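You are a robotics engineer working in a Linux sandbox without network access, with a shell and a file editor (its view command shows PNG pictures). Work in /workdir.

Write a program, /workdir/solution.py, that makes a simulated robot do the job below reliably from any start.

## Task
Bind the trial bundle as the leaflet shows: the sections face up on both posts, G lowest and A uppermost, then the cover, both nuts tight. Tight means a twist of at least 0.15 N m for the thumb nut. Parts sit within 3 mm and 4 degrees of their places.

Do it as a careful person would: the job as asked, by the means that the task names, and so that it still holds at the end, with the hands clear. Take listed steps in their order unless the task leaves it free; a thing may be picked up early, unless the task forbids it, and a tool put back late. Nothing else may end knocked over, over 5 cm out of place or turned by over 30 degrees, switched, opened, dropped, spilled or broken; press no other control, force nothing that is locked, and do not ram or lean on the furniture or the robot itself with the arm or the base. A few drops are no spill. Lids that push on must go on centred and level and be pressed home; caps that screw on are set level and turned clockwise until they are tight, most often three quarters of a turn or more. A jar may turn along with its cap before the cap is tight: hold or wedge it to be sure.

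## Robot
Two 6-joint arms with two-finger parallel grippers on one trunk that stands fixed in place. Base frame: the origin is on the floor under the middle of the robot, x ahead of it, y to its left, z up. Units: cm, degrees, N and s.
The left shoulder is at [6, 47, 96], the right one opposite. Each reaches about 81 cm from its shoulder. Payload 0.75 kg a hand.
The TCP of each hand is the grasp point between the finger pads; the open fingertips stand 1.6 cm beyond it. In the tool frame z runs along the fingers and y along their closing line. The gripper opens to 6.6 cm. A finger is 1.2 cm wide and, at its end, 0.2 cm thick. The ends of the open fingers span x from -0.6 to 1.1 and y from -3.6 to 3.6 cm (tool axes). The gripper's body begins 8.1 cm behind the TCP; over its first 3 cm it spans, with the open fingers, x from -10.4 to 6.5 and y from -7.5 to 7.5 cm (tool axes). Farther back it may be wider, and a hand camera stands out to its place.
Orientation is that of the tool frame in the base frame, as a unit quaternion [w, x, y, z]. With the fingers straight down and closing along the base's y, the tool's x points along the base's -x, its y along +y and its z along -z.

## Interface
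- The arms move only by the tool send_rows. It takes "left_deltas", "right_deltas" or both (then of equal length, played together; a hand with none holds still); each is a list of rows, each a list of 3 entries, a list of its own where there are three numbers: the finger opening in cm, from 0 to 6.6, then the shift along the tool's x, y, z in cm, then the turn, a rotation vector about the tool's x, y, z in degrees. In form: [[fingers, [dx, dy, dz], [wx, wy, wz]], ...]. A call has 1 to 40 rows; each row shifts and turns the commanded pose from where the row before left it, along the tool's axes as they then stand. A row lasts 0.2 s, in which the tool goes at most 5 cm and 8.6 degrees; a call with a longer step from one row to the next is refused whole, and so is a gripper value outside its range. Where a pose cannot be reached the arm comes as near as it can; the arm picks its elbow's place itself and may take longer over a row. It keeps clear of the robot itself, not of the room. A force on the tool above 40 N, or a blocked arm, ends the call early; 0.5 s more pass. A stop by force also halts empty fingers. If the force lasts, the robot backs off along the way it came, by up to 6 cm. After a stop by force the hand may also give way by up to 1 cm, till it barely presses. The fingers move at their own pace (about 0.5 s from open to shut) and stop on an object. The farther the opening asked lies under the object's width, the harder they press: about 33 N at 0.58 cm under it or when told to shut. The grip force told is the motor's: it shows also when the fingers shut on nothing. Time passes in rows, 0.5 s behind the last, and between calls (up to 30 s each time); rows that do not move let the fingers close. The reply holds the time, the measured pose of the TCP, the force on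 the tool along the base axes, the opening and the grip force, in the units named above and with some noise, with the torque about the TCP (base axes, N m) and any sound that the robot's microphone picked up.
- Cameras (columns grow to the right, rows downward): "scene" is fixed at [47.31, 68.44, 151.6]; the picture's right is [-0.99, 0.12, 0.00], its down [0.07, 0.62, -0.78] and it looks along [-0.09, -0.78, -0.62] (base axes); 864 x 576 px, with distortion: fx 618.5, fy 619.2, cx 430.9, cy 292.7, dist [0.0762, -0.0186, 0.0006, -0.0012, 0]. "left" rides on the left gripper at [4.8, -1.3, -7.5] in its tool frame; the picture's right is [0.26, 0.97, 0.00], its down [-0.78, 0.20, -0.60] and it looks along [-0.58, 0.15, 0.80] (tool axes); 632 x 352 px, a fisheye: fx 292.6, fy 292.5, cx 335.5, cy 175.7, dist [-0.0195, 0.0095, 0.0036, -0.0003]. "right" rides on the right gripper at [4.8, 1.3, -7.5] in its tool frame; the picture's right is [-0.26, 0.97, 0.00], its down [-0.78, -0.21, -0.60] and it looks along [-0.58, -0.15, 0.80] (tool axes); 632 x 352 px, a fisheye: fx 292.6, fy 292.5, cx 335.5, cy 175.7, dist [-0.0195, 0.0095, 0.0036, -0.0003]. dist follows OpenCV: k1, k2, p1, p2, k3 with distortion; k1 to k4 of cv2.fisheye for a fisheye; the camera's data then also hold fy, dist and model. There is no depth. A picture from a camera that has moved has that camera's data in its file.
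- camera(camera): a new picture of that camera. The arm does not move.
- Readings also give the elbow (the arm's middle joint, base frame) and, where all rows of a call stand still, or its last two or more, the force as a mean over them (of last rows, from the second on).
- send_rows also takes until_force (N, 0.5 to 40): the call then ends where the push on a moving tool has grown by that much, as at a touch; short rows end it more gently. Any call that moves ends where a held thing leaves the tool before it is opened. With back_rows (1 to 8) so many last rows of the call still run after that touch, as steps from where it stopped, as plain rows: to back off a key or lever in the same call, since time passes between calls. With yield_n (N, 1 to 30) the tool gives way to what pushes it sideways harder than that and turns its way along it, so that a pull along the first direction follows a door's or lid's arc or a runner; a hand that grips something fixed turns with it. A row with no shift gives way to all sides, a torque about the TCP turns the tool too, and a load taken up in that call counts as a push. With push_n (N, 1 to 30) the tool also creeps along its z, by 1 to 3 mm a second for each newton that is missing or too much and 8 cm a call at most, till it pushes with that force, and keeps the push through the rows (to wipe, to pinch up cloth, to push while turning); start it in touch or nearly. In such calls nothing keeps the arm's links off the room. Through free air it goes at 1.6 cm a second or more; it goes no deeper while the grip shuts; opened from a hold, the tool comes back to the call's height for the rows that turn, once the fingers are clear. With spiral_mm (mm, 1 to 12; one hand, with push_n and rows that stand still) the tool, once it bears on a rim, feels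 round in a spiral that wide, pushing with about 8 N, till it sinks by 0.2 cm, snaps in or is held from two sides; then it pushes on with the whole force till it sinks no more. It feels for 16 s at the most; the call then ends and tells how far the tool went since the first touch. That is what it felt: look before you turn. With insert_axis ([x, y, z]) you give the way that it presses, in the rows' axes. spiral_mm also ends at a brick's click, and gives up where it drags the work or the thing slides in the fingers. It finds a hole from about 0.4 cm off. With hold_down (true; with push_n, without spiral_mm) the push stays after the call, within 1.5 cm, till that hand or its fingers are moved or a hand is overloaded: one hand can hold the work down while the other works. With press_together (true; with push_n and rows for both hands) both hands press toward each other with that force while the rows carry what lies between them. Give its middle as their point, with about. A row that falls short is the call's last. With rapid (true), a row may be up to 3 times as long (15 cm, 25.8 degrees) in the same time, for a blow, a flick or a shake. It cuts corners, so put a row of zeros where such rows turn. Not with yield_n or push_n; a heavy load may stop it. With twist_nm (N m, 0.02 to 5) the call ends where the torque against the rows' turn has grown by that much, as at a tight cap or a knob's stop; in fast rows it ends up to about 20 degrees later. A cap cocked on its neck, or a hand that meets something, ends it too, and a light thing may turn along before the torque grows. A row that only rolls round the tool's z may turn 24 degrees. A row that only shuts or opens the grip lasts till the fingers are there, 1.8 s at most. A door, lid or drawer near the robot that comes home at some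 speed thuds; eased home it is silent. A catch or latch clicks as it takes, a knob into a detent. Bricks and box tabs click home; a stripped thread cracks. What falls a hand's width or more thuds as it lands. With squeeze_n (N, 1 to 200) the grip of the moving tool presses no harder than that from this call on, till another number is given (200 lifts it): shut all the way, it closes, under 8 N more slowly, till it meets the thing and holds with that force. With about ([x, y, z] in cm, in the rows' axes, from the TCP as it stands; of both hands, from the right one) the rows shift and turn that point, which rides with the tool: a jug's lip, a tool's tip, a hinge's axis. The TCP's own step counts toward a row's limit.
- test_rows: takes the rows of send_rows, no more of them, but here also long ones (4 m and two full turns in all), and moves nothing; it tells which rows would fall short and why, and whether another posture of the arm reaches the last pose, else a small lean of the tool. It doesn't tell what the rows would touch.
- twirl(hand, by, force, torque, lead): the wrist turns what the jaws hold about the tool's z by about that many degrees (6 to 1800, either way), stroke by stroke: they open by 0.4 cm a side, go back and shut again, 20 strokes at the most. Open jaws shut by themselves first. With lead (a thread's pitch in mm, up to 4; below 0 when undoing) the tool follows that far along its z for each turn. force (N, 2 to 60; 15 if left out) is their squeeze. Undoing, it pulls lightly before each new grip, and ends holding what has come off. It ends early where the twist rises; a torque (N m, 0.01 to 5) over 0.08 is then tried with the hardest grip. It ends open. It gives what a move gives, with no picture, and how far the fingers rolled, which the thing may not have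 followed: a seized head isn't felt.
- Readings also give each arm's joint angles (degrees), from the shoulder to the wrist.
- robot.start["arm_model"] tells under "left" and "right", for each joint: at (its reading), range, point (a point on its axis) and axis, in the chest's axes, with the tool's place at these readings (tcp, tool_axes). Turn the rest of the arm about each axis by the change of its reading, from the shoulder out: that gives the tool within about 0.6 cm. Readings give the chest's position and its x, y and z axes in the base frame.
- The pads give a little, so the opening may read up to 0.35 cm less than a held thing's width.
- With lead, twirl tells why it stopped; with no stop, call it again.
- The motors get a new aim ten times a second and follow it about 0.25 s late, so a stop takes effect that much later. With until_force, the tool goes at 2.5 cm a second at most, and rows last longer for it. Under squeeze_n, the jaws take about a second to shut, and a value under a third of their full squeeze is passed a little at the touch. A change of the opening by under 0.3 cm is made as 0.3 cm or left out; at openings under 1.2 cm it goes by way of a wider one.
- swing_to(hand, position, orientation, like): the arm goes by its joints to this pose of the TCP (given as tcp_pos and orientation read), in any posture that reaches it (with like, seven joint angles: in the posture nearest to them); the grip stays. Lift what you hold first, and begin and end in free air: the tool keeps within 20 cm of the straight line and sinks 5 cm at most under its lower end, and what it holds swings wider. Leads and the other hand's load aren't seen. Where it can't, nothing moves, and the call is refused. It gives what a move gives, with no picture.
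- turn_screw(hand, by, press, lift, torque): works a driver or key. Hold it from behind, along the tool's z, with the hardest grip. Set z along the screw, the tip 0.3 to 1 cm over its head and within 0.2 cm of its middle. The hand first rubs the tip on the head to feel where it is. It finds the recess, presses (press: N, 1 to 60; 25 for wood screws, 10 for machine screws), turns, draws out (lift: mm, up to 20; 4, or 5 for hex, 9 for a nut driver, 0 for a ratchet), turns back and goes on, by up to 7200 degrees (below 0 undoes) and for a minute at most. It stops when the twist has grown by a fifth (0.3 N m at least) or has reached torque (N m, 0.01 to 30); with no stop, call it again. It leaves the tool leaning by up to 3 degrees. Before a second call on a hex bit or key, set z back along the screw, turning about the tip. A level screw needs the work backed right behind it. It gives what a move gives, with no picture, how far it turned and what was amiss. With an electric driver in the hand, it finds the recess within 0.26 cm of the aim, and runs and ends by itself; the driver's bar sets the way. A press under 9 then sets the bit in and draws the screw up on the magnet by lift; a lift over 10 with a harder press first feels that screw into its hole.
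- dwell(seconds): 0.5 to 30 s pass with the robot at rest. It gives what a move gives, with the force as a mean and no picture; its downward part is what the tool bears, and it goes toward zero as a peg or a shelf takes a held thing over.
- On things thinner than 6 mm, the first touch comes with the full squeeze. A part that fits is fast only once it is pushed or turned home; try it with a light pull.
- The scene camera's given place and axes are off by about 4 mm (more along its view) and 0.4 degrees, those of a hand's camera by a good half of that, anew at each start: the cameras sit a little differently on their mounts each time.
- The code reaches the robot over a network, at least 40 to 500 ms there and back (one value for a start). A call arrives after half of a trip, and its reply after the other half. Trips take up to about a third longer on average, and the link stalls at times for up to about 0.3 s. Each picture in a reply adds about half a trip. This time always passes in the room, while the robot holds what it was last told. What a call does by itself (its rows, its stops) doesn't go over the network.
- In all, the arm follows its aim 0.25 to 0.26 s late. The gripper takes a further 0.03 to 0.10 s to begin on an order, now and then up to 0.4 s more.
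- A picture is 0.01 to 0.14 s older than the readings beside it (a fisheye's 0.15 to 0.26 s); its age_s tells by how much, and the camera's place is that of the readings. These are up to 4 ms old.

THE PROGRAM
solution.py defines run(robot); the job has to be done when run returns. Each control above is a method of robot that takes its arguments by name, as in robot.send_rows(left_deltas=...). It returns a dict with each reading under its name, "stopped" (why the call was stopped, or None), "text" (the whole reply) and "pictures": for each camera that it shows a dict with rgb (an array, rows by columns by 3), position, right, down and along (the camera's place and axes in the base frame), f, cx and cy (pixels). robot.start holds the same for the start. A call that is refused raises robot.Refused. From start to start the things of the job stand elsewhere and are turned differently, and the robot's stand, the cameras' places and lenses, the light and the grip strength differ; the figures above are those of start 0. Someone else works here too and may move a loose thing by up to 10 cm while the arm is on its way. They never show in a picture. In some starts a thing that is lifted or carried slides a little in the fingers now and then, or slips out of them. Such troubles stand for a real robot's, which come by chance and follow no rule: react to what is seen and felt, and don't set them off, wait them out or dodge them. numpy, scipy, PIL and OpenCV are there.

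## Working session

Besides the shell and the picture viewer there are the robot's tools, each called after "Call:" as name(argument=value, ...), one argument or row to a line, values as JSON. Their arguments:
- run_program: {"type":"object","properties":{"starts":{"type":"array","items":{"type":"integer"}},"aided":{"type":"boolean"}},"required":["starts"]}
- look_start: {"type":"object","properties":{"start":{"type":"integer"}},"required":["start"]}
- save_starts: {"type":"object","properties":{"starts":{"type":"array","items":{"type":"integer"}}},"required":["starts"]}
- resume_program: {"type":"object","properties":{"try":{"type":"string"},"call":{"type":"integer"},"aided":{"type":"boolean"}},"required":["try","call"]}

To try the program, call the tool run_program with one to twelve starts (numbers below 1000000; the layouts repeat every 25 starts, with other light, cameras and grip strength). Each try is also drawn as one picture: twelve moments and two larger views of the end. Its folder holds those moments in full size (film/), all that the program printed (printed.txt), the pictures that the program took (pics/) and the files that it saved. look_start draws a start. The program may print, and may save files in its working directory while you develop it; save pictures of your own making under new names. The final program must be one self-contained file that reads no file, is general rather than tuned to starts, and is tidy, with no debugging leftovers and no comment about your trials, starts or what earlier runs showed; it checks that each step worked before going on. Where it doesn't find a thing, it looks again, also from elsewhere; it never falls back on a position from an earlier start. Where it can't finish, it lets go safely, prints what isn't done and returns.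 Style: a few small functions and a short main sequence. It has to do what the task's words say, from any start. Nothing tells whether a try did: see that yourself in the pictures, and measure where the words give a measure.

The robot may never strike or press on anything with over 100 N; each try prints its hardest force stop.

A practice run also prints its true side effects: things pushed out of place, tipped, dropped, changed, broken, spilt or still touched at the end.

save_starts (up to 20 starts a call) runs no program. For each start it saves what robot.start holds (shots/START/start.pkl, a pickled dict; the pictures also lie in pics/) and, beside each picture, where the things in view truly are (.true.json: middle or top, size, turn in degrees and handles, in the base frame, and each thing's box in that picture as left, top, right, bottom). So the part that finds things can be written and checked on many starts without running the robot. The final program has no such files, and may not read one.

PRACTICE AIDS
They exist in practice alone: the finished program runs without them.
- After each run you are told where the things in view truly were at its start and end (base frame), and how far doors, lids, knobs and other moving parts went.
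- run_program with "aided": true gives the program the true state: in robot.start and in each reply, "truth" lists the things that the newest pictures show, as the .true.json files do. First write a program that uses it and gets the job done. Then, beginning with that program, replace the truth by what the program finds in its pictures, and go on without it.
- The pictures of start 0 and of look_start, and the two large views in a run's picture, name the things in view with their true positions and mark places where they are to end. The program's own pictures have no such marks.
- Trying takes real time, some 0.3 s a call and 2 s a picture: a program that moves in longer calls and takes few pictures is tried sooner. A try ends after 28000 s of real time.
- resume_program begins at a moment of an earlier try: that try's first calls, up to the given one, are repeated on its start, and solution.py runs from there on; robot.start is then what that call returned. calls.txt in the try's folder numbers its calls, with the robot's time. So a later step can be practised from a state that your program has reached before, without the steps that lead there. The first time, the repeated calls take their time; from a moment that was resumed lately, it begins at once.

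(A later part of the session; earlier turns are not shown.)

```bash
cd /workdir && cat src/60_survey.py src/70_plates.py
```

```text
# ---------------------------------------------------------------- finding the things

def find_jig(room):
    """Find the jig in the fixed camera's picture; the arms' cameras are then calibrated on it."""
    view = View(room.robot.camera(camera="scene")["pictures"]["scene"])
    shown = [room.jig, *room.stack]
    room.put_jig(shift(50, 0, BOARD))
    motions = about(room.jig.pose, spread(22, .8), spread(40, .8), [0], [0], [0], spread(12, 4))
    room.put_jig(search(view, shown, motions, width=.6)[0] @ room.jig.pose)
    met = fit(view, shown, {body: within((1, 1, .001), (.001, .001, 3)) for body in shown}, room.screens())
    room.put_jig(room.jig.pose)
    return matched(met, 60)


def register(room, view, limit, others=()):
    """Find a hand camera's true pose from the jig in its picture, up to so many degrees from where it is believed."""
    top = room.stack[-1]
    motions = about(view.pose, [0], [0], [-1, 0, 1], *[spread(limit, .7)] * 2, spread(.8 * limit, 2))
    view.pose = inv(search(view, [room.jig, top], motions, others)[0]) @ view.pose
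    view.adapt(top, [room.jig, *others])
    free = {view: within(1.5, 3), top: within((.05, .05, .02), .2)}
    return matched(fit(view, [room.jig, top, room.posts], free, others, (12, 12, 8, 8, 6, 6, 4, 3, 2)), 80)


def calibrate(room, arm, views):
    """Learn the errors of an arm's readings from pictures of the jig, taken in unlike postures."""
    tried = []
    while len(arm.sightings) < views:
        if len(tried) > views + 3:
            raise Unfinished(f"the {arm.hand} camera doesn't find the jig")
        tried.append(viewpoint(room, arm, [room.jig], 26, tried, margin=3 if arm.sightings else 6))
        travel(room, arm, tried[-1])
        view = arm.look()
        if register(room, view, 4 if len(arm.sightings) > 1 else 10):
            arm.calibrate(view)


def spot_sorter(view, centre, plates):
    """The row of four of these plates, somewhere round a point, that matches the picture best."""
    along, across, best = spread(18, 1.5), spread(24, .5), (-1,)
    shifts = shift(*grid(along, across).T)
    toward = view.pose[:3, 3] - centre
    for yaw in np.degrees(np.arctan2(-toward[0], toward[1])) + spread(75, 5):
        frame, scores = shift(*centre) @ turn(z=yaw), []
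        neighbour = Body([box((-20, 20), (.1, .2), (0, 11))], frame)
        for plate in plates:
            plate.pose = frame @ shift(0, plate.thickness / 2, 1.4 + plate.back) @ UPRIGHT
            scores.append(contrast(view, plate, frame @ shifts @ inv(frame) @ plate.pose, [plate, neighbour], .8, 24))
        scores = np.reshape(scores, (len(plates), len(along), len(across)))
        rows = np.stack([scores[..., 11 * slot:len(across) - 33 + 11 * slot] for slot in range(4)])
        total = rows.max(1).clip(0).sum(0)
        i, j = np.unravel_index(total.argmax(), total.shape)
        if total[i, j] > best[0]:
            best = total[i, j], frame @ shift(along[i], across[j] + 8.25), rows[..., i, j]
    return Sorter(best[1], [plates[k] for k in linear_sum_assignment(-best[2])[1]])


def fit_sorter(view, sorter, limit):
    """Bring a sorter and its plates to where the picture shows them, up to so many cm from where they were."""
    plates, believed = sorter.plates, view.pose
    for reach, step in [(limit, .15 + limit / 14), (.9, .3)] if limit > 1 else []:
        motions = about(sorter.pose, spread(reach, 2 * step), spread(reach, step), [0], [0], [0], spread(3 * reach, 5 * step))
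        sorter.move(search(view, plates, motions, [sorter], step + .1)[0])
    for plate in plates:
        view.adapt(plate, [sorter, *plates])
    doubt = within(.4, .7, place(inv(view.pose), sorter.pose[:3, 3] + 12 * Z))
    met = fit(view, plates, {view: doubt}, [sorter])
    if matched(met, 30):
        sorter.move(believed @ inv(view.pose))
    return met


def front_view(room, sorter, reach, tried, margin=4):
    """A picture of a sorter from its front, by the arm that it faces, in a posture not tried yet."""
    arm = room.left if sorter.pose[1, 1] > 0 else room.right
    park(room, room.other(arm))
    arm.grip(6.6)
    way = unit(-sorter.pose[:3, 1] - Z)
    tried.append(viewpoint(room, arm, sorter.plates, reach, tried[-2:], margin=margin, way=way, cone=20))
    travel(room, arm, tried[-1])
    return arm.look()


def find_sorters(room):
    """Look on either side of the jig till every plate has been found in a sorter."""
    missing, tried = list(room.plates), []
    for x, y in (-8, 30), (-8, -30), (-16, 26), (-16, -26), (0, 26), (0, -26), (-8, 40), (-8, -40):
        centre = place(room.jig.pose, [x, y, TABLE - BOARD])
        if not missing or any(norm(sorter.pose[:3, 3] - centre) < 25 for sorter in room.sorters):
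            continue
        sorter = Sorter(shift(*centre) @ turn(z=180 * (y > 0)), missing[:4])
        for reach in 40, 34:
            view = front_view(room, sorter, reach, tried)
            sorter = spot_sorter(view, sorter.pose[:3, 3], missing)
            if all(matched(met, 25) for met in fit_sorter(view, sorter, 2)):
                room.sorters.append(sorter)
                missing = [plate for plate in missing if plate not in sorter.plates]
                break
    if missing:
        raise Unfinished("not found: " + ", ".join(plate.name for plate in missing))
    room.unseen = []


def survey(room):
    for arm in room.left, room.right:
        arm.resume()
        arm.glide(shift(z=max(0, 108 - arm.tool[2, 3])) @ arm.tool, 1)
    room.put_jig(shift(50, -15, BOARD))
    for arm in room.right, room.left:
        park(room, arm)
    if not any(find_jig(room) for _ in range(3)):
        raise Unfinished("the jig is not in sight")
    calibrate(room, room.left, 3)
    park(room, room.left)
    calibrate(room, room.right, 3)
    find_sorters(room)


# ---------------------------------------------------------------- the sections and the cover

FLAT = pose(np.array([Y, Z, X]).T)  # the tool on a plate: fingers toward the holes, pads on its faces
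LET_GO = 2.  # the fingers open this much wider than a plate to leave it
APPROACH = shift(z=[[0], [-2], [-4.5]])
HOVER = shift(-6.5, 0, 4)  # over a standing plate and before its face, which the hand's camera then sees


def on_posts(room, plate, height):
    """A plate's pose with its holes on the posts' axes, so far over their tips. It slopes down to the holes: more
    once they are on, and more where the wrist has to stay over the robot's stand."""
    least = np.interp(room.jig.pose[0, 3], (45, 50), (7, 3))
    middle, pitch = shift(z=plate.thickness / 2), np.interp(height, (-1.2, -.4), (min(9.4, 4 + 2.6 / plate.thickness), least))
    return room.jig.pose @ shift(z=POST_TOP + height) @ middle @ turn(y=pitch) @ middle


def depth(room):
    """How far a plate's holes are taken down the posts before it is let go."""
    return max(-1.7, room.height + .3 - POST_TOP)


def way_out(room, plate, tools):
    """For each grasp: two poses by which the opened fingers, as a ramp, let the tab edge down and leave it."""
    slope = tools[:, 1, 2] / tools[:, 0, 2]
    rim = shift(plate.front, tools[:, 1, 3] - slope * (tools[:, 0, 3] - plate.front), room.height + 2)
    ramp = turn(z=np.degrees(np.arctan(slope))) @ turn(y=40) @ shift(.3 - .8 * abs(slope), 0, (plate.thickness + LET_GO) / 2)
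    return room.jig.pose @ rim @ ramp @ FLAT @ turn(z=180 * (tools[:, 2, 1] < 0)) @ shift(z=[[0], [-6]])


def grasps(room, plate):
    """Poses of the tool on the plate's tab edge, and for each what it costs the right arm to lay the plate by it."""
    offset, slant, flip = (cases := grid(spread(9, 1.5), spread(60, 10), (0, 180)))[abs(cases @ [4, 1, 0]) <= 50].T
    tools = shift(plate.front + 1.3, offset, -plate.thickness / 2) @ turn(z=slant) @ FLAT @ turn(z=flip)
    poses = np.r_[[on_posts(room, plate, height) @ tools for height in (3, depth(room))], way_out(room, plate, tools)]
    joints = room.right.solve(poses)
    clear = gaps(room.right, joints, [room.table, room.stand, *(sorter.hull() for sorter in room.sorters)], 2.7)
    clear = clear.min(-1).reshape(len(poses), -1).min(0)
    costs = 3 * room.right.strain(joints).max(0) + abs(offset) / 3 + abs(slant) / 40 + (2.5 - clear).clip(0)
    return tools, np.where(clear > .7, costs, np.inf)


def extractions(room, arm, plate, tools):
    """For each grasp: the plate's pose once that arm has drawn it out of its sorter, and what that costs."""
    slide, swing = grid(spread(15, 3), spread(30, 10)).T
    ends = plate.pose @ shift(-17.5 - 11 * abs(np.sin(np.radians(swing))), slide) @ turn(z=swing)
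    costs = arm.strain(arm.solve(ends[:, None] @ tools)) + (abs(slide) / 10 + abs(swing) / 15)[:, None]
    joints = arm.solve(plate.pose @ np.array([[np.eye(4)], [shift(-5.5)], [HOVER]]) @ tools)
    others = [other for sorter in room.sorters for other in (sorter, *sorter.plates) if other is not plate]
    clear = gaps(arm, joints[0], [room.table, room.stand, *others], 3.4).min(-1) > .4
    return ends[costs.argmin(0)], np.where(clear, costs.min(0) + arm.strain(joints).max(0), np.inf)


def hands_apart(arm, tool, tools):
    """How far a hand at each of these poses, or on its way there, stays from one that holds at the given pose."""
    first = Body(LINKS[2] + [Solid(finger) for finger in arm.fingers(3)], tool)
    second = np.concatenate([solid.points for solid in LINKS[2] + [Solid(finger) for finger in arm.fingers(4)]])
    return distances(place(tools @ APPROACH, second), [first])[..., 0].min(0)


def plan_pick(room, plate):
    """Which arm takes the plate out, by which grasp and to where. The right one lays it, after a handover if need be."""
    tools, laying = grasps(room, plate)
    ends, costs = extractions(room, room.right, plate, tools)
    if np.min(costs + laying) < np.min(laying) + 3:
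        best = np.argmin(costs + laying)
        return room.right, tools[best], ends[best]
    ends, costs = extractions(room, room.left, plate, tools)
    for i in np.flatnonzero(np.isfinite(costs)):
        apart = hands_apart(room.left, tools[i], tools[np.isfinite(laying)]) > 2
        costs[i] += abs(tools[i, 1, 3]) / 6 + laying[np.isfinite(laying)][apart].min(initial=np.inf)
    if np.isinf(costs.min()):
        raise Unfinished(f"no arm can bring {plate.name} to the posts")
    return room.left, tools[costs.argmin()], ends[costs.argmin()]


def refind(room, sorter):
    """Look at a sorter from the front, wherever it has gone."""
    tried = []
    for _ in range(3):
        if matched(fit_sorter(front_view(room, sorter, 42, tried, 8), sorter, 11), 50):
            return
    raise Unfinished("a sorter is no longer in sight")


def clasp(arm, plate):
    """Shut the fingers on a plate; tell whether they hold one of its thickness."""
    arm.grip(0)
    if -.25 < arm.width - plate.thickness < .15 and arm.width > EMPTY:
        arm.held, arm.in_hand = plate, inv(arm.tool) @ plate.pose
    return arm.held is plate


def see_standing(view, sorter, plate):
    """Find a plate that has shifted in its slot."""
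    others, foot = [sorter, *(other for other in sorter.plates if other is not plate)], plate.pose
    motions = about(foot, (0, -.8), spread(5, .5), spread(1, .5), [0], spread(12, 3), spread(9, 4.5))
    plate.pose = search(view, [plate], motions, others, .4)[0] @ foot
    met = fit(view, [plate], {plate: within(.7, 3)}, others)
    print("standing", plate.name, met[0], twist(inv(foot) @ plate.pose))
    if not matched(met, 40):
        plate.pose = foot
    return matched(met, 40)


def take_out(room, plate):
    """Draw a plate out of its sorter; give the arm that holds it."""
    sorter, shifted = next(sorter for sorter in room.sorters if plate in sorter.plates), False
    for attempt in range(6):
        arm, tool, end = plan_pick(room, plate)
        end = inv(plate.pose) @ end
        before = plate.pose  # dbg
        park(room, room.other(arm))
        arm.grip(6.6)
        travel(room, arm, arm.solve(plate.pose @ HOVER @ tool))
        view = arm.look()
        found = shifted and see_standing(view, sorter, plate)
        if not found:
            met = fit_sorter(view, sorter, 1)
            print("hover", plate.name, arm.hand, met.ravel(), twist(inv(before) @ plate.pose))
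            found = matched(met, 30) or (attempt and met[:, 1].sum() < 60)
        if not found:
            refind(room, sorter)
            shifted = attempt > 0
            continue
        start, shifted = plate.pose, True
        arm.grip(3.4)
        arm.glide(start @ shift(-5.5) @ tool)
        arm.settle(start @ tool, .25, (start @ tool)[:3, 2])
        with suppress(Dropped):
            if clasp(arm, plate):
                arm.glide(start @ shift(-5.5) @ tool, .35)
                arm.glide(start @ end @ tool, .5)
                sorter.plates.remove(plate)
                return arm
        plate.pose = start
        arm.grip(3.4)
        arm.glide(shift(z=6) @ arm.tool)
    raise Unfinished(f"{plate.name} can't be taken")


def see_held(view, arm, others):
    """Find in a picture how a plate lies between the pads: as is believed, or else shifted and bent down or up."""
    plate, tool, pads, tries = arm.held, arm.tool, place(inv(arm.in_hand), .5 * Z), []
    plate.pose = believed = tool @ arm.in_hand @ shift(z=pads[2] + plate.thickness / 2)
    view.adapt(plate, others)
    for pitch in None, 0, 4, -4, 8, -8:
        plate.pose = believed
        if pitch is not None:
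            motions = about(believed @ shift(*pads), spread(3, .5), spread(3, .5), [0], [0], [pitch], spread(15, 2.5))
            plate.pose = search(view, [plate], motions, others)[0] @ believed
        met = fit(view, [plate], {plate: within((1, 1, .12), (2, 4, 4), pads)}, others)
        tries.append((met[0, 0] + 8 * (pitch is None), met, plate.pose))
        if matched(met, 50, .8):
            break
    _, met, found = max(tries, key=lambda entry: entry[0])
    print("held", plate.name, met[0], twist(inv(tool @ arm.in_hand) @ found), len(tries))
    if matched(met, 50):
        arm.in_hand = inv(tool) @ found
    plate.pose = tool @ arm.in_hand
    return matched(met, 50)


def taking_grasps(room, plate):
    """The few best grasps that the left hand leaves free for the right one, and their costs."""
    tools, costs = grasps(room, plate)
    costs[hands_apart(room.left, inv(room.left.in_hand), tools) < 1.3] = np.inf
    best = np.argsort(costs)[:8]
    return tools[best], costs[best]


def meeting(room, plate):
    """A posture of the left arm that offers its plate where the right one can take it."""
    left, right, random = room.left, room.right, np.random.default_rng(0)
    tools, costs = taking_grasps(room, plate)
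    x, y, z, yaw, swing, lean = random.uniform([22, -22, 104, -180, -50, -20], [48, 22, 120, 180, 50, 20], (8000, 6)).T
    poses = shift(x, y, z) @ turn(z=yaw) @ UPRIGHT @ turn(z=swing) @ turn(y=lean) @ shift(-plate.front)
    giving, which = left.solve(poses @ inv(left.in_hand)), random.integers(4, size=len(poses))
    taking = right.solve(poses @ tools[which] @ APPROACH)
    costs = (costs[which] + 2 * left.strain(giving) + right.strain(taking).sum(0) + abs(lean) / 60
             + norm(giving - left.joints, axis=1) / 200 + abs(taking[0, :, 3]) / 300)
    for i in np.argsort(costs)[:min(200, np.isfinite(costs).sum())]:
        giver = [Body(solids, frame) for solids, frame in zip(LINKS, left.links(giving[i]))]
        if gaps(left, giving[i], room.obstacles(left)).min() > 2 and gaps(right, taking[:, i], giver, 4).min() > 1.3:
            return giving[i]
    raise Unfinished(f"no place to hand {plate.name} over")


def hand_over(room, plate):
    left, right, tried = room.left, room.right, []
    travel(room, left, meeting(room, plate))
    right.grip(6.6)
    for _ in range(3):
        tried.append(viewpoint(room, right, [plate], 24, tried, screens=left.bodies()))
        travel(room, right, tried[-1])
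        if see_held(right.look(), left, left.bodies()):
            break
    else:
        raise Unfinished(f"{plate.name} is not in the left hand")
    tools, costs = taking_grasps(room, plate)
    joints = right.solve(plate.pose @ tools @ APPROACH)
    clear = gaps(right, joints, left.bodies(), 4).reshape(len(joints), len(tools), -1).min((0, 2)) > .8
    costs = np.where(clear, costs + 2 * right.strain(joints).max(0), np.inf)
    if np.isinf(costs.min()):
        raise Unfinished(f"the right hand can't get at {plate.name}")
    tool = plate.pose @ tools[costs.argmin()]
    right.grip(4)
    travel(room, right, joints[-1, costs.argmin()])
    right.settle(tool, .2, tool[:3, 2])
    if not clasp(right, plate):
        raise Unfinished(f"the right hand missed {plate.name}")
    left.held = None
    left.grip(3)
    left.glide(left.tool @ shift(z=-7))
    left.grip(6.6)
    park(room, left)


def look_again(arm, first):
    """A new picture from a camera that hasn't been moved since the first one was registered."""
    view = arm.look()
    view.pose = first.pose @ inv(arm.camera(first.read, arm.errors)) @ view.pose
    return view


def watch_posts(room, plate, tried):
    """Bring the plate over the posts and the left camera to a new place where it sees both; give its picture of the jig."""
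    left, right = room.left, room.right
    ghost = copy(plate)
    ghost.pose = on_posts(room, plate, 1)
    hand = [Body(solids, frame) for solids, frame in zip(LINKS, right.links(right.solve(ghost.pose @ inv(right.in_hand))))]
    left.grip(6.6)
    for _ in range(4):
        travel(room, right, right.solve(shift(-4, -6) @ on_posts(room, plate, 16) @ inv(right.in_hand)))
        waiting = [*right.bodies(), plate]
        tried.append(viewpoint(room, left, [ghost, room.posts, room.stack[-1]], 16, tried, [ghost, *hand], 4, hand + waiting, cone=53))
        travel(room, left, tried[-1])
        view = left.look()
        if register(room, view, 3, waiting):
            left.calibrate(view)
            travel(room, right, right.solve(shift(-1.5) @ on_posts(room, plate, 2) @ inv(right.in_hand)))
            if see_held(look_again(left, view), right, right.bodies()):
                return view
    raise Unfinished(f"{plate.name} is not seen over the posts")


def thread(room, plate, first):
    """Guide the plate's holes onto the posts by sight, and well down them; tell whether they went on."""
    arm = room.right

    def holes():
        if not any(see_held(look_again(room.left, first), arm, arm.bodies()) for _ in range(3)):
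            raise Unfinished(f"{plate.name} is not in the right hand")
        print("holes", (place(inv(room.jig.pose) @ plate.pose, POSTS - plate.thickness * Z) - POSTS - POST_TOP * Z).ravel())
        return place(inv(room.jig.pose) @ plate.pose, POSTS - plate.thickness * Z) - POSTS - POST_TOP * Z

    def tool_at(height, x=0., y=0.):
        return shift(x, y) @ on_posts(room, plate, height) @ inv(arm.in_hand)

    for sweep in 0, .12, .24:
        for _ in range(3):
            arm.settle(tool_at(.5), .08, point=arm.in_hand[:3, 3])
            if norm(holes()[:, :2], axis=1).max() < .14:
                break
        path = [tool_at(.3 - i / 20, sweep * np.cos(i * np.pi / 4), sweep * np.sin(i * np.pi / 4)) for i in range(17)]
        arm.follow(arm.solve(np.array([*path, tool_at(-1.2)])), .06)
        height = holes()[:, 2].max()
        if height < -.55:
            arm.follow([arm.solve(shift(z=min(0, depth(room) - height)) @ arm.tool)], .06)
            if holes()[:, 2].max() < -.8:
                return True
        sight = first.pose[:3, 3] - place(room.jig.pose, POST_TOP * Z)
        first.pose = shift(*-sight * (height + .1).clip(-.15, .4) / sight[2]) @ first.pose
    arm.glide(tool_at(3), .2)
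    return False


def lies_flat(room, plate, first):
    view, screens = look_again(room.left, first), room.right.bodies()
    plate.pose = rest = room.jig.pose @ shift(z=room.height + plate.thickness)
    view.adapt(plate, screens)
    met = fit(view, [plate], {plate: within((.05, .05, .5), 2)}, screens)
    miss, plate.pose = twist(inv(rest) @ plate.pose), rest
    print("lies", met[0], miss)
    return matched(met, 50) and norm(miss[:2]) < .6 and miss[2] < .4


def press_down(room, spot):
    """Rub and push a plate that hangs on the posts down with the shut fingertips."""
    arm, away = room.right, room.right.joints
    tools = spot @ pinch(*grid(np.arange(0, 360, 15), spread(40, 10)).T)
    tool = tools[np.argmin(effort(arm, arm.solve(tools)) + tools[:, 2, 2] + 9 * (room_around(room, arm, tools) < 1))]
    over = shift(z=POST_TOP + 2 - room.height) @ tool
    travel(room, arm, arm.solve(over))
    arm.grip(0)
    arm.follow(arm.solve(between(arm.tool, shift(z=-.5) @ tool, 4)), .15, until_force=10)
    arm.rub_down(15)
    arm.glide(over)
    travel(room, arm, away)


def leave_flat(room, plate, first):
    """Let the threaded plate down, and see to it that it lies flat."""
    arm = room.right
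    arm.held = None
    for tool, wider in zip(way_out(room, plate, inv(arm.in_hand)[None])[:, 0], (LET_GO, LET_GO + .8)):
        arm.grip(plate.thickness + wider)
        arm.glide(tool, .4)
    spots = [(-.4, 0), (0, -1.5), (0, 1.5), (-1.5, 0)]
    while not lies_flat(room, plate, first):
        if not spots:
            raise Unfinished(f"{plate.name} doesn't lie flat on the posts")
        press_down(room, plate.pose @ shift(*spots.pop(0)))


def lay(room, plate):
    if take_out(room, plate) is room.left:
        hand_over(room, plate)
    tried = []
    while not thread(room, plate, first := watch_posts(room, plate, tried)):
        if len(tried) > 4:
            raise Unfinished(f"{plate.name} doesn't go onto the posts")
    leave_flat(room, plate, first)
    room.stack.append(plate)
```

```bash
cd /workdir && cat src/80_nuts.py src/90_main.py; cat dev/sol_main.py; cat dev/rig.py
```

```text
# ---------------------------------------------------------------- the nuts

NUT_OPENING = 3.5
TIGHT = .15  # N m
RUN_DOWN = 1950  # a nut turns freely by at least so many degrees before it meets the cover
KEPT_OUT = Body([box((-40, 18.6), (-90, 90), (78, 84.2))])
LOOKOUTS = [[(-20, -14), (-19, 0), (-20, 14)], [(-14, -16), (-6, -16), (1, -16)], [(-14, 16), (-6, 16), (1, 16)],
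            [(-16, -8), (-16, 0), (-16, 8)], [(-28, -12), (-28, 0), (-28, 12)], [(-25, -25), (-10, -25)], [(-25, 25), (-10, 25)]]


def pinch(yaw, tilt, roll=0.):
    """The tool on a standing nut, turned about the nut's axis and leaning, with its tips just off the ground."""
    lean = np.radians(tilt)
    height = .35 + .55 * np.cos(lean) + .7 * abs(np.sin(lean))
    return shift(z=height) @ turn(z=yaw) @ turn(x=roll) @ turn(y=180 + tilt) @ shift(z=-1.05)


def effort(arm, joints):
    """A cost for fine work, which a stretched arm does badly."""
    return arm.strain(joints) + ((52 - joints[..., 2]) / 14).clip(0) ** 2


def room_around(room, arm, tools):
    """How far a hand at these poses stays from all but the ground under its fingertips, and how far it is read
    to stay from the zone round the stand that the controller keeps it out of."""
    joints = arm.solve(tools).reshape(-1, 6)
    others = [body for body in room.obstacles(arm) if body is not room.table and body.pose is not room.jig.pose]
    hand = np.concatenate([solid.points for solid in LINKS[2] + [Solid(finger) for finger in arm.fingers(NUT_OPENING)]])
    upper = place(tools.reshape(-1, 4, 4), hand[hand[:, 2] < -2])
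    read = place(links(arm.shoulder, arm.side, joints - arm.errors[:6])[2], hand)
    clear = np.c_[gaps(arm, joints, others, NUT_OPENING), distances(upper, [room.table, room.bundle()]), distances(read, [KEPT_OUT])]
    return clear.min(-1).reshape(tools.shape[:-2])


def spot_nuts(room, view):
    """Nuts at the places, on the table or on the cover, where the picture shows small brass discs."""
    xs, ys = np.arange(-38, 9, .25), spread(42, .25)
    feet = grid(xs, ys, [TABLE - BOARD])
    feet[(abs(feet[:, 0] + 6.2) < 7.7) & (abs(feet[:, 1]) < 10.8), 2] = room.height
    feet = place(room.jig.pose, feet).reshape(len(xs), len(ys), 3)
    points = feet + .8 * Z
    sight = unit(points - view.pose[:3, 3])
    side = unit(np.cross(Z, sight))
    ways = [np.cos(angle) * side + np.sin(angle) * np.cross(sight, side) for angle in np.radians(np.arange(0, 360, 45))]
    red, green, blue = cv2.split(cv2.GaussianBlur(view.rgb, (0, 0), 1))
    brass = (9 * (3 * green - red - 2 * blue) / (red + green + blue + .03) - 1.25).clip(0, 1)
    inside, around = (np.mean([sample(brass, view.project(points + radius * way)) for way in ways], axis=0) for radius in (.6, 1.7))
    score = cv2.GaussianBlur(inside - 1.3 * around, (0, 0), 1)
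    peaks = np.flatnonzero((score == cv2.dilate(score, np.ones((13, 13)))) & (score > .2))
    peaks = peaks[np.argsort(-score.flat[peaks])]
    feet, points, sight = (each.reshape(-1, 3)[peaks] for each in (feet, points, sight))
    screens = [room.bundle(), *room.sorters, *room.furniture()]
    taken = [Nut(room.jig.pose @ shift(*post + z * Z)) for post in POSTS for z in (room.height, POST_TOP - .5)]
    shown = view.sees(points, screens) & view.clear(points + 5 * sight, taken) if len(peaks) else []
    print("spots", score.flat[peaks][shown], feet[shown].ravel())
    return [Nut(shift(*foot)) for foot in feet[shown]]


def see_nut(room, view, nut, doubt, motions=(np.eye(4),)):
    """Fit a nut to a picture, starting after each of these motions, of which the first is the likeliest.
    Tell whether the best fit is good."""
    tries, screens = [Nut(motion @ nut.pose) for motion in motions], [room.bundle(), room.stand, *room.sorters]
    mets = [fit(view, [each], {each: doubt}, screens, (8, 6, 4, 3, 2, 2))[0] for each in tries]
    best = np.argmax([2 * found - shown - 5 * (i > 0) for i, (found, shown) in enumerate(mets)])
    print("nut", best, mets[best], tries[best].pose[:3, 3], tries[best].pose[:3, 2])
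    if matched(mets[best], 16, .6):
        nut.pose = tries[best].pose
    return matched(mets[best], 16, .6)


def nuts_in(room, view):
    """The loose nuts that a picture shows."""
    nearby = shift(*grid(*[(0, -.4, .4, -.8, .8)] * 2).T)
    return [nut for nut in spot_nuts(room, view)[:4] if see_nut(room, view, nut, within((.6, .6, .15), .5), nearby)]


def find_nut(room):
    arm, tried = room.right, []
    park(room, room.left)
    arm.grip(6.6)
    for spots in LOOKOUTS * 2:
        ghosts = [Nut(room.jig.pose @ shift(x, y, TABLE - BOARD)) for x, y in spots]
        screens = [room.bundle(), room.stand, *room.sorters]
        tried.append(viewpoint(room, arm, ghosts, 24, tried, screens=screens, cone=50))
        travel(room, arm, tried[-1])
        view = arm.look()
        if register(room, exact := copy(view), 3, room.bound):
            arm.calibrate(view := exact)
        if nuts := nuts_in(room, view):
            return nuts[0]
    raise Unfinished("a nut is not found")


def placings(arm, tools, frame):
    """For each way of holding a nut: the best turn at which to bring it to that frame, and what this costs."""
    frames = frame @ turn(z=np.arange(0, 360, 15))
    joints = arm.solve(frames[:, None] @ tools)
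    costs = effort(arm, joints) + abs(joints[..., 5]) / 300
    return frames[costs.argmin(0)], costs.min(0)


def plan_pinch(room, arm, nut, post):
    """The pose of an arm's tool on a loose nut that leaves most room and, if it can, also suits the post; and its cost."""
    random, most = np.random.default_rng(0), np.array([np.inf, 52, 10])
    cases = random.uniform([0, -50, -10], [360, 50, 10], (2500, 3)) * np.c_[np.ones((2500, 2)), random.random(2500) ** 3]
    for scale in 6, 3, 1.5, .7, 0:
        tools = pinch(*cases.T)
        poses = nut.pose @ tools @ APPROACH
        clear = room_around(room, arm, poses).min(0)
        costs = (effort(arm, arm.solve(poses)).max(0) + 2 * (1.8 - clear).clip(0) ** 2 - 20 * clear.clip(None, 0)
                 + abs(cases[:, 2]) / 6 + abs(cases[:, 1]) / 60
                 + (placings(arm, tools, post)[1].clip(0, 1.5) if arm is room.right else 2.5))
        best = np.argsort(costs)[:30]
        cases = np.r_[cases[best], cases[best].repeat(10, 0) + random.normal(0, scale, (300, 3))].clip(-most, most)
    print("pinch", arm.hand, cases[0], clear[best[0]], costs[best[0]], arm.solve(poses[0, best[0]]))
    return costs[best[0]], arm, tools[best[0]]


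def squared(tool, nut):
    """How a nut lies in the hand once the pads have centred it and squared it up."""
    seen = inv(tool) @ nut.pose @ shift(z=.85)
    return shift(seen[0, 3], 0, seen[2, 3]) @ turn(y=np.degrees(np.arctan2(seen[0, 2], seen[2, 2]))) @ shift(z=-.85)


def slide(room, sorter, way):
    """Take an empty sorter by the walls of a middle slot and slide it along the table."""
    arm = room.left if sorter.pose[1, 3] > room.jig.pose[1, 3] else room.right
    slot, yaw, tilt = grid((-2.75, 2.75), (0, 180), spread(30, 10)).T
    tools = sorter.pose @ shift(0, slot, 3.2) @ pinch(yaw, tilt)
    tool = tools[np.argmin(effort(arm, arm.solve(np.array([tools, shift(*way) @ tools]))).sum(0) + abs(tilt) / 60)]
    park(room, room.other(arm))
    travel(room, arm, arm.solve(tool @ APPROACH[-1, 0]))
    arm.grip(4.4)
    arm.settle(tool, .4, tool[:3, 2])
    arm.grip(0, 15)
    print("slide", arm.width, way)
    if arm.width > 1:
        arm.glide(shift(*way + .2 * Z) @ tool, .3)
        sorter.move(shift(*way))
        sorter.aside = sorter.aside + way
    arm.grip(4.4)
    arm.glide(arm.tool @ APPROACH[-1, 0])
    park(room, arm)


def choose_pinch(room, nut, post):
    """The arm that takes a nut and its tool's pose on it: the right one, unless the left gets at it much better.
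    A sorter that is in the way of both is slid aside."""
    for _ in range(3):
        plans = [plan_pinch(room, room.right, nut, post)]
        if plans[0][0] > 4:
            park(room, room.right)
            plans.append(plan_pinch(room, room.left, nut, post))
        cost, arm, tool = min(plans, key=lambda plan: plan[0])
        near = [sorter for sorter in room.sorters if distances(nut.pose[None, :3, 3], [sorter]) < 8 and not sorter.aside.any()]
        if cost < 8 or not near:
            break
        slide(room, near[0], 8 * unit((near[0].pose - nut.pose)[:3, 3] * [1, 1, 0]))
    if cost > 40:
        raise Unfinished("no hand can get at a nut")
    park(room, room.other(arm))
    return arm, tool


def pick_nut(room, nut, post):
    """Take a nut up, from its last known place if there is one; give the arm and the pose of its tool on the nut."""
    for attempt in range(8):
        nut = nut or find_nut(room)
        (arm, tool), aimed = choose_pinch(room, nut, post), nut.pose[:3, 3]
        travel(room, arm, arm.solve(nut.pose @ tool @ APPROACH[-1, 0]))
        arm.grip(NUT_OPENING)
        nut = min(nuts_in(room, arm.look()), key=lambda seen: norm(seen.pose[:3, 3] - aimed), default=None)
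        if not nut or norm(nut.pose[:3, 3] - aimed) > 1.5:
            continue
        nut.pose = shift(*nut.pose[:3, 3])
        if arm.settle(nut.pose @ tool, .2, (nut.pose @ tool)[:3, 2]) < .35 + .1 * attempt:
            arm.grip(0)
        print("grip", arm.width, twist(inv(nut.pose @ tool) @ arm.tool))
        if abs(arm.width - 2 * NUT_RADIUS) < .4:
            arm.held, arm.in_hand = nut, squared(arm.tool, nut)
        else:
            arm.grip(NUT_OPENING)
        with suppress(Dropped):
            arm.glide(shift(z=.5) @ arm.tool @ APPROACH[-1, 0], .4)
        if arm.held:
            return arm, tool
    raise Unfinished("a nut can't be taken up")


def see_held_nut(room, arm, view):
    doubt = within((.15, .1, .15), (2, 6, .1), .85 * Z)
    slips = about(arm.tool @ shift(z=1.05), (0, -.35, .35), [0], (0, -.35, .35), [0], (0, -12, 12, -24, 24), [0])
    if not see_nut(room, view, arm.held, doubt, slips):
        return False
    arm.in_hand = inv(arm.tool) @ arm.held.pose
    return True


def release_nut(arm):
    arm.held = None
    arm.grip(NUT_OPENING)
    arm.glide(arm.tool @ APPROACH[-1, 0])


def resting_place(room, arm):
    """Where a hand can stand its nut so that the right one gets at it with ease: on the cover or before the jig."""
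    spots = [[-8, 0, room.height]] if arm is room.right else grid((-28, -25, -22), spread(21, 3), [TABLE - BOARD])
    frames = (room.jig.pose @ shift(*np.transpose(spots))[:, None] @ turn(z=np.arange(0, 360, 15))).reshape(-1, 4, 4)
    tools, crowding = frames @ inv(arm.in_hand), [room.stand, *room.sorters]
    costs = effort(arm, arm.solve(tools)) + (2 - room_around(room, arm, tools)).clip(0) ** 2
    costs += (9 - distances(frames[:, None, :3, 3] + 5 * Z, crowding).min(-1)).clip(0) / 2
    return frames[np.argmin(costs + norm(frames[:, :3, 3] - room.right.shoulder[:3, 3], axis=1) / 20)]


def rest_nut(room, arm):
    """Stand the held nut down, to take it anew from there."""
    nut, frame = arm.held, resting_place(room, arm)
    travel(room, arm, arm.solve(shift(z=3) @ frame @ inv(arm.in_hand)))
    see_held_nut(room, arm, arm.look())
    arm.settle(shift(z=.3) @ frame @ inv(arm.in_hand), .4, point=arm.in_hand[:3, 3])
    arm.glide(shift(z=frame[2, 3] - .1 - nut.pose[2, 3]) @ arm.tool, .07)
    release_nut(arm)
    park(room, room.left)
    return Nut(shift(*frame[:3, 3]))


def sight_post(room, view, post, others):
    """Where a post's tip is for the right arm, from a picture of its own camera."""
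    tries = []
    for start in shift(*grid((0, -.6, .6), (0, -.6, .6)).T):
        moved, cover, posts = copy(view), copy(room.stack[-1]), copy(room.posts)
        moved.pose = start @ view.pose
        free = {moved: within(.5, 1, place(inv(view.pose), post[:3, 3])), cover: within((.1, .1, .03), .3), posts: within((.1, .1, .01), .2)}
        met = fit(moved, [cover, posts, room.jig], free, [*others, *room.bound], (14, 14, 10, 8, 6, 4, 3, 2))
        seen = place(view.pose @ inv(moved.pose) @ posts.pose @ inv(room.posts.pose), post[:3, 3])
        tries.append(((1, 3, 0) @ met @ (2, -1), seen))
        if matched(met[0], 40, .65) and matched(met[1], 10, .75):
            break
    print("post", len(tries), met.ravel(), max(tries, key=lambda entry: entry[0])[1] - post[:3, 3])
    return max(tries, key=lambda entry: entry[0])[1]


def seat_nut(room, post):
    """Put the held nut on a post by sight and let go of it; tell whether it went on."""
    arm, nut = room.right, room.right.held
    frame = placings(arm, inv(arm.in_hand)[None], post)[0][0]
    aside = unit((frame @ inv(arm.in_hand))[:3, 0] * [-1, -1, 0])
    for attempt in range(3):
        travel(room, arm, arm.solve(shift(z=4) @ frame @ inv(arm.in_hand)))
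        arm.glide(shift(*(aside + Z)) @ frame @ inv(arm.in_hand))
        view = arm.look()
        if not see_held_nut(room, arm, view) or (attempt and nut.pose[2, 2] < np.cos(np.radians(7))):
            break
        tip = sight_post(room, view, post, [nut])
        arm.settle(pose(frame[:3, :3], tip + .45 * Z) @ inv(arm.in_hand), .07, point=arm.in_hand[:3, 3])
        arm.glide(shift(z=tip[2] - .8 - nut.pose[2, 3]) @ arm.tool, .07)
        arm.rub_down(8)
        seen = see_held_nut(room, arm, arm.look())
        off = nut.pose[:3, 3] - tip
        print("seat", off)
        if seen and off[2] < -.4 and norm(off[:2]) < .9:
            release_nut(arm)
            return True
        arm.glide(shift(z=2) @ arm.tool, .2)
    return False


def plan_strokes(room, foot):
    """The tool's poses on a nut, 5 degrees apart, in the longest clockwise stroke that needs little lean."""
    arm, yaws, best = room.right, np.arange(720, 0, -5), (0,)
    for tilt in np.arange(0, -45, -4):
        tools = foot @ pinch(yaws, tilt)
        good = (effort(arm, arm.solve(tools)) < .5) & (room_around(room, arm, tools) > 1.2)
        for run in np.split(np.arange(len(yaws)), np.flatnonzero(np.diff(good)) + 1):
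            if good[run[0]] and min(len(run), 60) + tilt / 5 > best[0]:
                best = min(len(run), 60) + tilt / 5, pinch(yaws[run[:60]], tilt)
                plan = tilt, yaws[run[:60]][[0, -1]]  # dbg
    if not best[0]:
        raise Unfinished("the right hand can't turn a nut on its post")
    print("strokes", *plan)
    return best[1]


def stroke(arm, tools, careful_from):
    """Turn the gripped nut through these poses; from the given one on in short steps, till it is well tight or the
    pads slip. Give how many poses were passed, the greatest twist felt, and whether the pads slipped."""
    done, felt, narrowest, across = 0, 0, arm.width, (inv(tools[0]) @ arm.tool)[0, 3]
    while done < len(tools) - 1:
        path = tools[done + 1:max(done + 3, careful_from) + 1]
        went, done = arm.follow(arm.solve(path)), done + len(path)
        felt = max(felt, now := arm.reply["right_torque"] @ arm.told[:3, 2] / arm.told[2, 2])
        drift, narrowest = (inv(tools[done]) @ arm.tool)[0, 3] - across, min(narrowest, arm.width)
        slipped = not went or abs(drift) > .55 or arm.width > narrowest + .08 or arm.width < 1.8
        LOG.append(f"{5 * done}:{now:.2f}/{drift:.1f}/{arm.width}")
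        if slipped or felt > well_tight(tools[0]):
            break
    return done, felt, slipped


def well_tight(tool):
    """The twist to be felt on a tight nut: more with a leaning tool, which also feels other loads."""
    return 2 * TIGHT + .25 * norm(tool[:2, 2])


def find_on_post(room, post, tool, turned):
    """Look at the nut on a post, turned on by so many degrees; give where it will stand once it is tight, or None."""
    arm, sunk = room.right, .45 * min(1, turned / RUN_DOWN)
    nut = Nut(shift(z=-.65 - sunk) @ post)
    travel(room, arm, arm.solve(shift(z=2.8) @ post @ tool))
    arm.glide(shift(z=.8) @ post @ tool)
    if see_nut(room, arm.look(), nut, within(.4, .5), shift(*grid((0, -.4, .4), (0, -.4, .4)).T)):
        return shift(*nut.pose[:3, 3] - (.45 - sunk) * Z)


def screw_down(room, post):
    """Turn a nut clockwise, stroke by stroke, till it is well tight or the hardest grip can do no more.
    Tell whether it got tight."""
    arm, seat, turned, slips = room.right, shift(z=room.height - POST_TOP) @ post, 0, 0
    tools = plan_strokes(room, seat)
    for _ in range(4):
        foot = find_on_post(room, post, tools[0], turned)
        while foot is not None and turned < 2 * RUN_DOWN:
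            arm.settle(foot @ tools[0], .25)
            arm.grip(0)
            if abs(arm.width - 2 * NUT_RADIUS) > .4:
                break
            done, felt, slipped = stroke(arm, foot @ tools, 0 if slips else (RUN_DOWN - turned) // 5)
            turned, slips = turned + 5 * done, slips + (slipped and felt > TIGHT)
            print("stroke", turned, *LOG, "SLIP" * bool(slipped))
            LOG.clear()
            if slips > 1 or (felt > well_tight(tools[0]) and turned > RUN_DOWN):
                room.bound.append(Nut(seat))
                release_nut(arm)
                return True
            arm.grip(NUT_OPENING)
            arm.follow(arm.solve(shift(z=1.5) @ foot @ tools[done::-1]))
        release_nut(arm)
    return False


def bind(room, post):
    """Put a nut on the post whose tip has this pose, and tighten it."""
    nut = None
    for _ in range(8):
        try:
            arm, tool = pick_nut(room, nut, post)
            handy = abs(tool[2, 1]) < .07 and tool[2, 2] < -.85 and placings(arm, tool[None], post)[1][0] < 1.5
            if not (arm is room.right and (nut or handy) and seat_nut(room, post)):
                nut = rest_nut(room, arm)
            elif screw_down(room, post):
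                return
            else:
                nut = None
        except Dropped:
            nut = None
    raise Unfinished("a nut is not tight")


# ---------------------------------------------------------------- the job

def let_go(room, arm):
    """Lower what the hand still holds till it rests on something, and draw the hand back."""
    with suppress(Unfinished):
        if arm.held:
            arm.follow(arm.solve(between(arm.tool, shift(z=TABLE - arm.tool[2, 3]) @ arm.tool, 12)), .15, until_force=12)
            arm.glide(shift(z=1.5) @ arm.tool)
    arm.held = None
    arm.grip(max(arm.opening, NUT_OPENING))
    arm.glide(arm.tool @ APPROACH[-1, 0])
    with suppress(Unfinished):
        park(room, arm)


def run(robot):
    room = Room(robot)
    try:
        survey(room)
        for plate in room.plates:
            lay(room, plate)
        park(room, room.left)
        for post in POSTS:
            bind(room, room.jig.pose @ shift(*post + POST_TOP * Z))
        for sorter in room.sorters:
            if sorter.aside.any():
                slide(room, sorter, -sorter.aside)
        print("The bundle is bound.")
    except (Unfinished, robot.Refused) as reason:
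        left_over = [plate.name for plate in room.plates if plate not in room.stack] + ["a nut"] * (2 - len(room.bound))
        print(f"Stopped, as {reason}. Not in place: {', '.join(left_over)}.")
    for arm in room.right, room.left:
        with suppress(robot.Refused):
            let_go(room, arm)
import sys; sys.path.insert(0,'/workdir/dev')
import os; os.environ['OMP_NUM_THREADS']=os.environ['OPENBLAS_NUM_THREADS']='1'
from rig import *
def run(robot):
    room=begin(robot)
    try:
        survey(room); save(room,'survey')
        for plate in room.plates:
            lay(room,plate); save(room,plate.name[-1])
        park(room,room.left)
        for i,post in enumerate(POSTS):
            bind(room,room.jig.pose@shift(*(post+POST_TOP*Z))); save(room,f'n{i}')
        for sorter in room.sorters:
            if sorter.aside.any(): slide(room, sorter, -sorter.aside)
        print('DONE')
    except Exception as e:
        log(traceback.format_exc()); print('FAIL',room.robot.n,repr(e),'<'.join(f.name for f in traceback.extract_tb(e.__traceback__)[::-1][:6]))
        for c in 'scene','left','right': room.robot.camera(camera=c)
    for arm in room.right,room.left: let_go(room,arm)
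"""dev harness: checkpoints, timing, view log"""
from d2 import *
import time, os, traceback, gzip, copy as _copy
ROOM=[None]
def log(*a):
    if not ROOM[0]: return print(*a)
    with open('log.txt','a') as o: print(*a,file=o)
class Spy:
    """counts calls so that checkpoints can be resumed"""
    def __init__(s,robot): s._r=robot; s.n=0; s.start=robot.start; s.Refused=robot.Refused; s.truth=robot.start.get('truth')
    def __getattr__(s,k):
        f=getattr(s._r,k)
        def g(**kw):
            s.n+=1; r=f(**kw)
            if r.get('truth'): s.truth=r['truth']
            if r.get('stopped') and 'spiral_mm' in kw: log('  RUB',s.n,r['stopped'][30:70],r['text'].split('first touch:')[-1][:22].strip())
            elif r.get('stopped'): print('  STOP',s.n,k,r['stopped'][:70]); log('  STOP',s.n,k,r['stopped'],[(t['name'][:9],t['centre'],t['tilt']) for t in s.truth or []])
            if 'heard' in r.get('text','') or 'sound' in r.get('text',''): log('  SOUND',s.n,[l for l in r['text'].split('\n') if 'heard' in l or 'sound' in l])
            with open('replies.txt','a') as o: o.write(f'#{s.n} {sys._getframe(1).f_code.co_name}<{sys._getframe(2).f_code.co_name}<{sys._getframe(3).f_code.co_name} {k} {({a:(len(b) if "deltas" in a else b) for a,b in kw.items()})}\n{r.get("text")}\n')
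            return r
        return g
def bare(room,f):
    r=room.robot; keep=[(a,a.reply) for a in(room.left,room.right)]
    room.robot=room.left.robot=room.right.robot=None
    for a,rep in keep: a.reply={k:v for k,v in rep.items() if k!='pictures'}
    try: f(r)
    finally: room.robot=room.left.robot=room.right.robot=r
def save(room,tag):
    bare(room,lambda r:pickle.dump((room,r.n,r.start),open(f'ck_{tag}.pkl','wb')))
    log(f'== {tag} at call {room.robot.n} cpu {time.process_time():.0f}')
def begin(robot):
    ROOM[0]=Room(Spy(robot)); return ROOM[0]
def load(robot,path):
    room,n,start=pickle.load(open('/workdir/'+path,'rb')); r=Spy(robot); r.n=n; r.start=start; room.robot=room.left.robot=room.right.robot=r; ROOM[0]=room
    room.stand=Room(r).stand; [a.__dict__.setdefault('adrift',False) for a in(room.left,room.right)]; room.__dict__.setdefault('bound',[])
    return room
_look=core.Arm.look
def look(arm):
    v=_look(arm); room=ROOM[0]
    bare(room,lambda r:pickle.dump((room,arm.hand,v.lens,v.fingers,v.pose,v.read,r.truth),open(f'look{r.n:03d}.pkl','wb')))
    return v
core.Arm.look=look
def relook(path):
    room,hand,lens,fingers,p,read,truth=pickle.load(open('/workdir/'+path,'rb')); v=View(lens,fingers); v.pose,v.read=p,read
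    return room,getattr(room,hand),v,truth
_fit=core.fit
def logged(view,shown,free,others=(),*a):
    met=_fit(view,shown,free,others,*a); views=[view]
    if ROOM[0] and sys._getframe(1).f_code.co_name!='see_nut': cv2.imwrite(f'fit{ROOM[0].robot.n:03d}_{sys._getframe(1).f_code.co_name}.jpg',overlay(views[0],shown,others,scale=1.5 if views[0].fingers else 1),[cv2.IMWRITE_JPEG_QUALITY,88])
    return met
core.fit=logged
NAMES=dict(zip(['costs','exhibits','letters','reports','statements','orders','pleadings','front'],[e[0] for e in STACK]))
def true_of(name):
    T=ROOM[0].robot.truth if ROOM[0] else None
    for t in T or []:
        n=t['name'].split()[0]
        if NAMES.get(n,n)==name: return t
def true_holes(plate):
    t,b=true_of(plate.name),true_of('back')
    if not(t and b): return ''
    a=np.radians(t['yaw']+90); L=(6.2 if plate.name=='cover' else 6.9); k=np.radians(t['tilt'])
    d=np.array(t['centre'])+L*np.array([np.cos(a)*np.cos(k),np.sin(a),-np.sin(k)])-b['centre']-[6.2,0,2.7+plate.thickness/2]
    return f"true {d} yaw {t['yaw']+90:.0f} tilt {t['tilt']}"
QUIET=['settle']
def true_nuts():
    return ' '.join(f"T{t['centre'][:2]}{t['foot_top_z']} y{t['yaw']:.0f} t{t['tilt']}" for t in (ROOM[0].robot.truth if ROOM[0] else None) or [] if t['name'].startswith('thumb') and norm(np.array(t['centre'])-ROOM[0].right.tool[:3,3])<7)
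def _print(*a,**k):
    if a[0] in QUIET:
        with open('quiet.txt','a') as o: print(ROOM[0].robot.n,*a,file=o)
        return
    if a[0]=='held' and a[4]==1 and abs(a[3][:3]).max()<.5 and abs(a[3][3:]).max()<2.5 and a[2][0]>.7*a[2][1]: return
    if a[0] in('holes','lies'):
        p=[p for p in ROOM[0].plates if p not in ROOM[0].stack][0]; a=(*a,true_holes(p))
    if a[0] in('nut','over','down','seat','stroke'): a=(*a,true_nuts())
    log(ROOM[0].robot.n if ROOM[0] else '',*a)
core.print=_print
```

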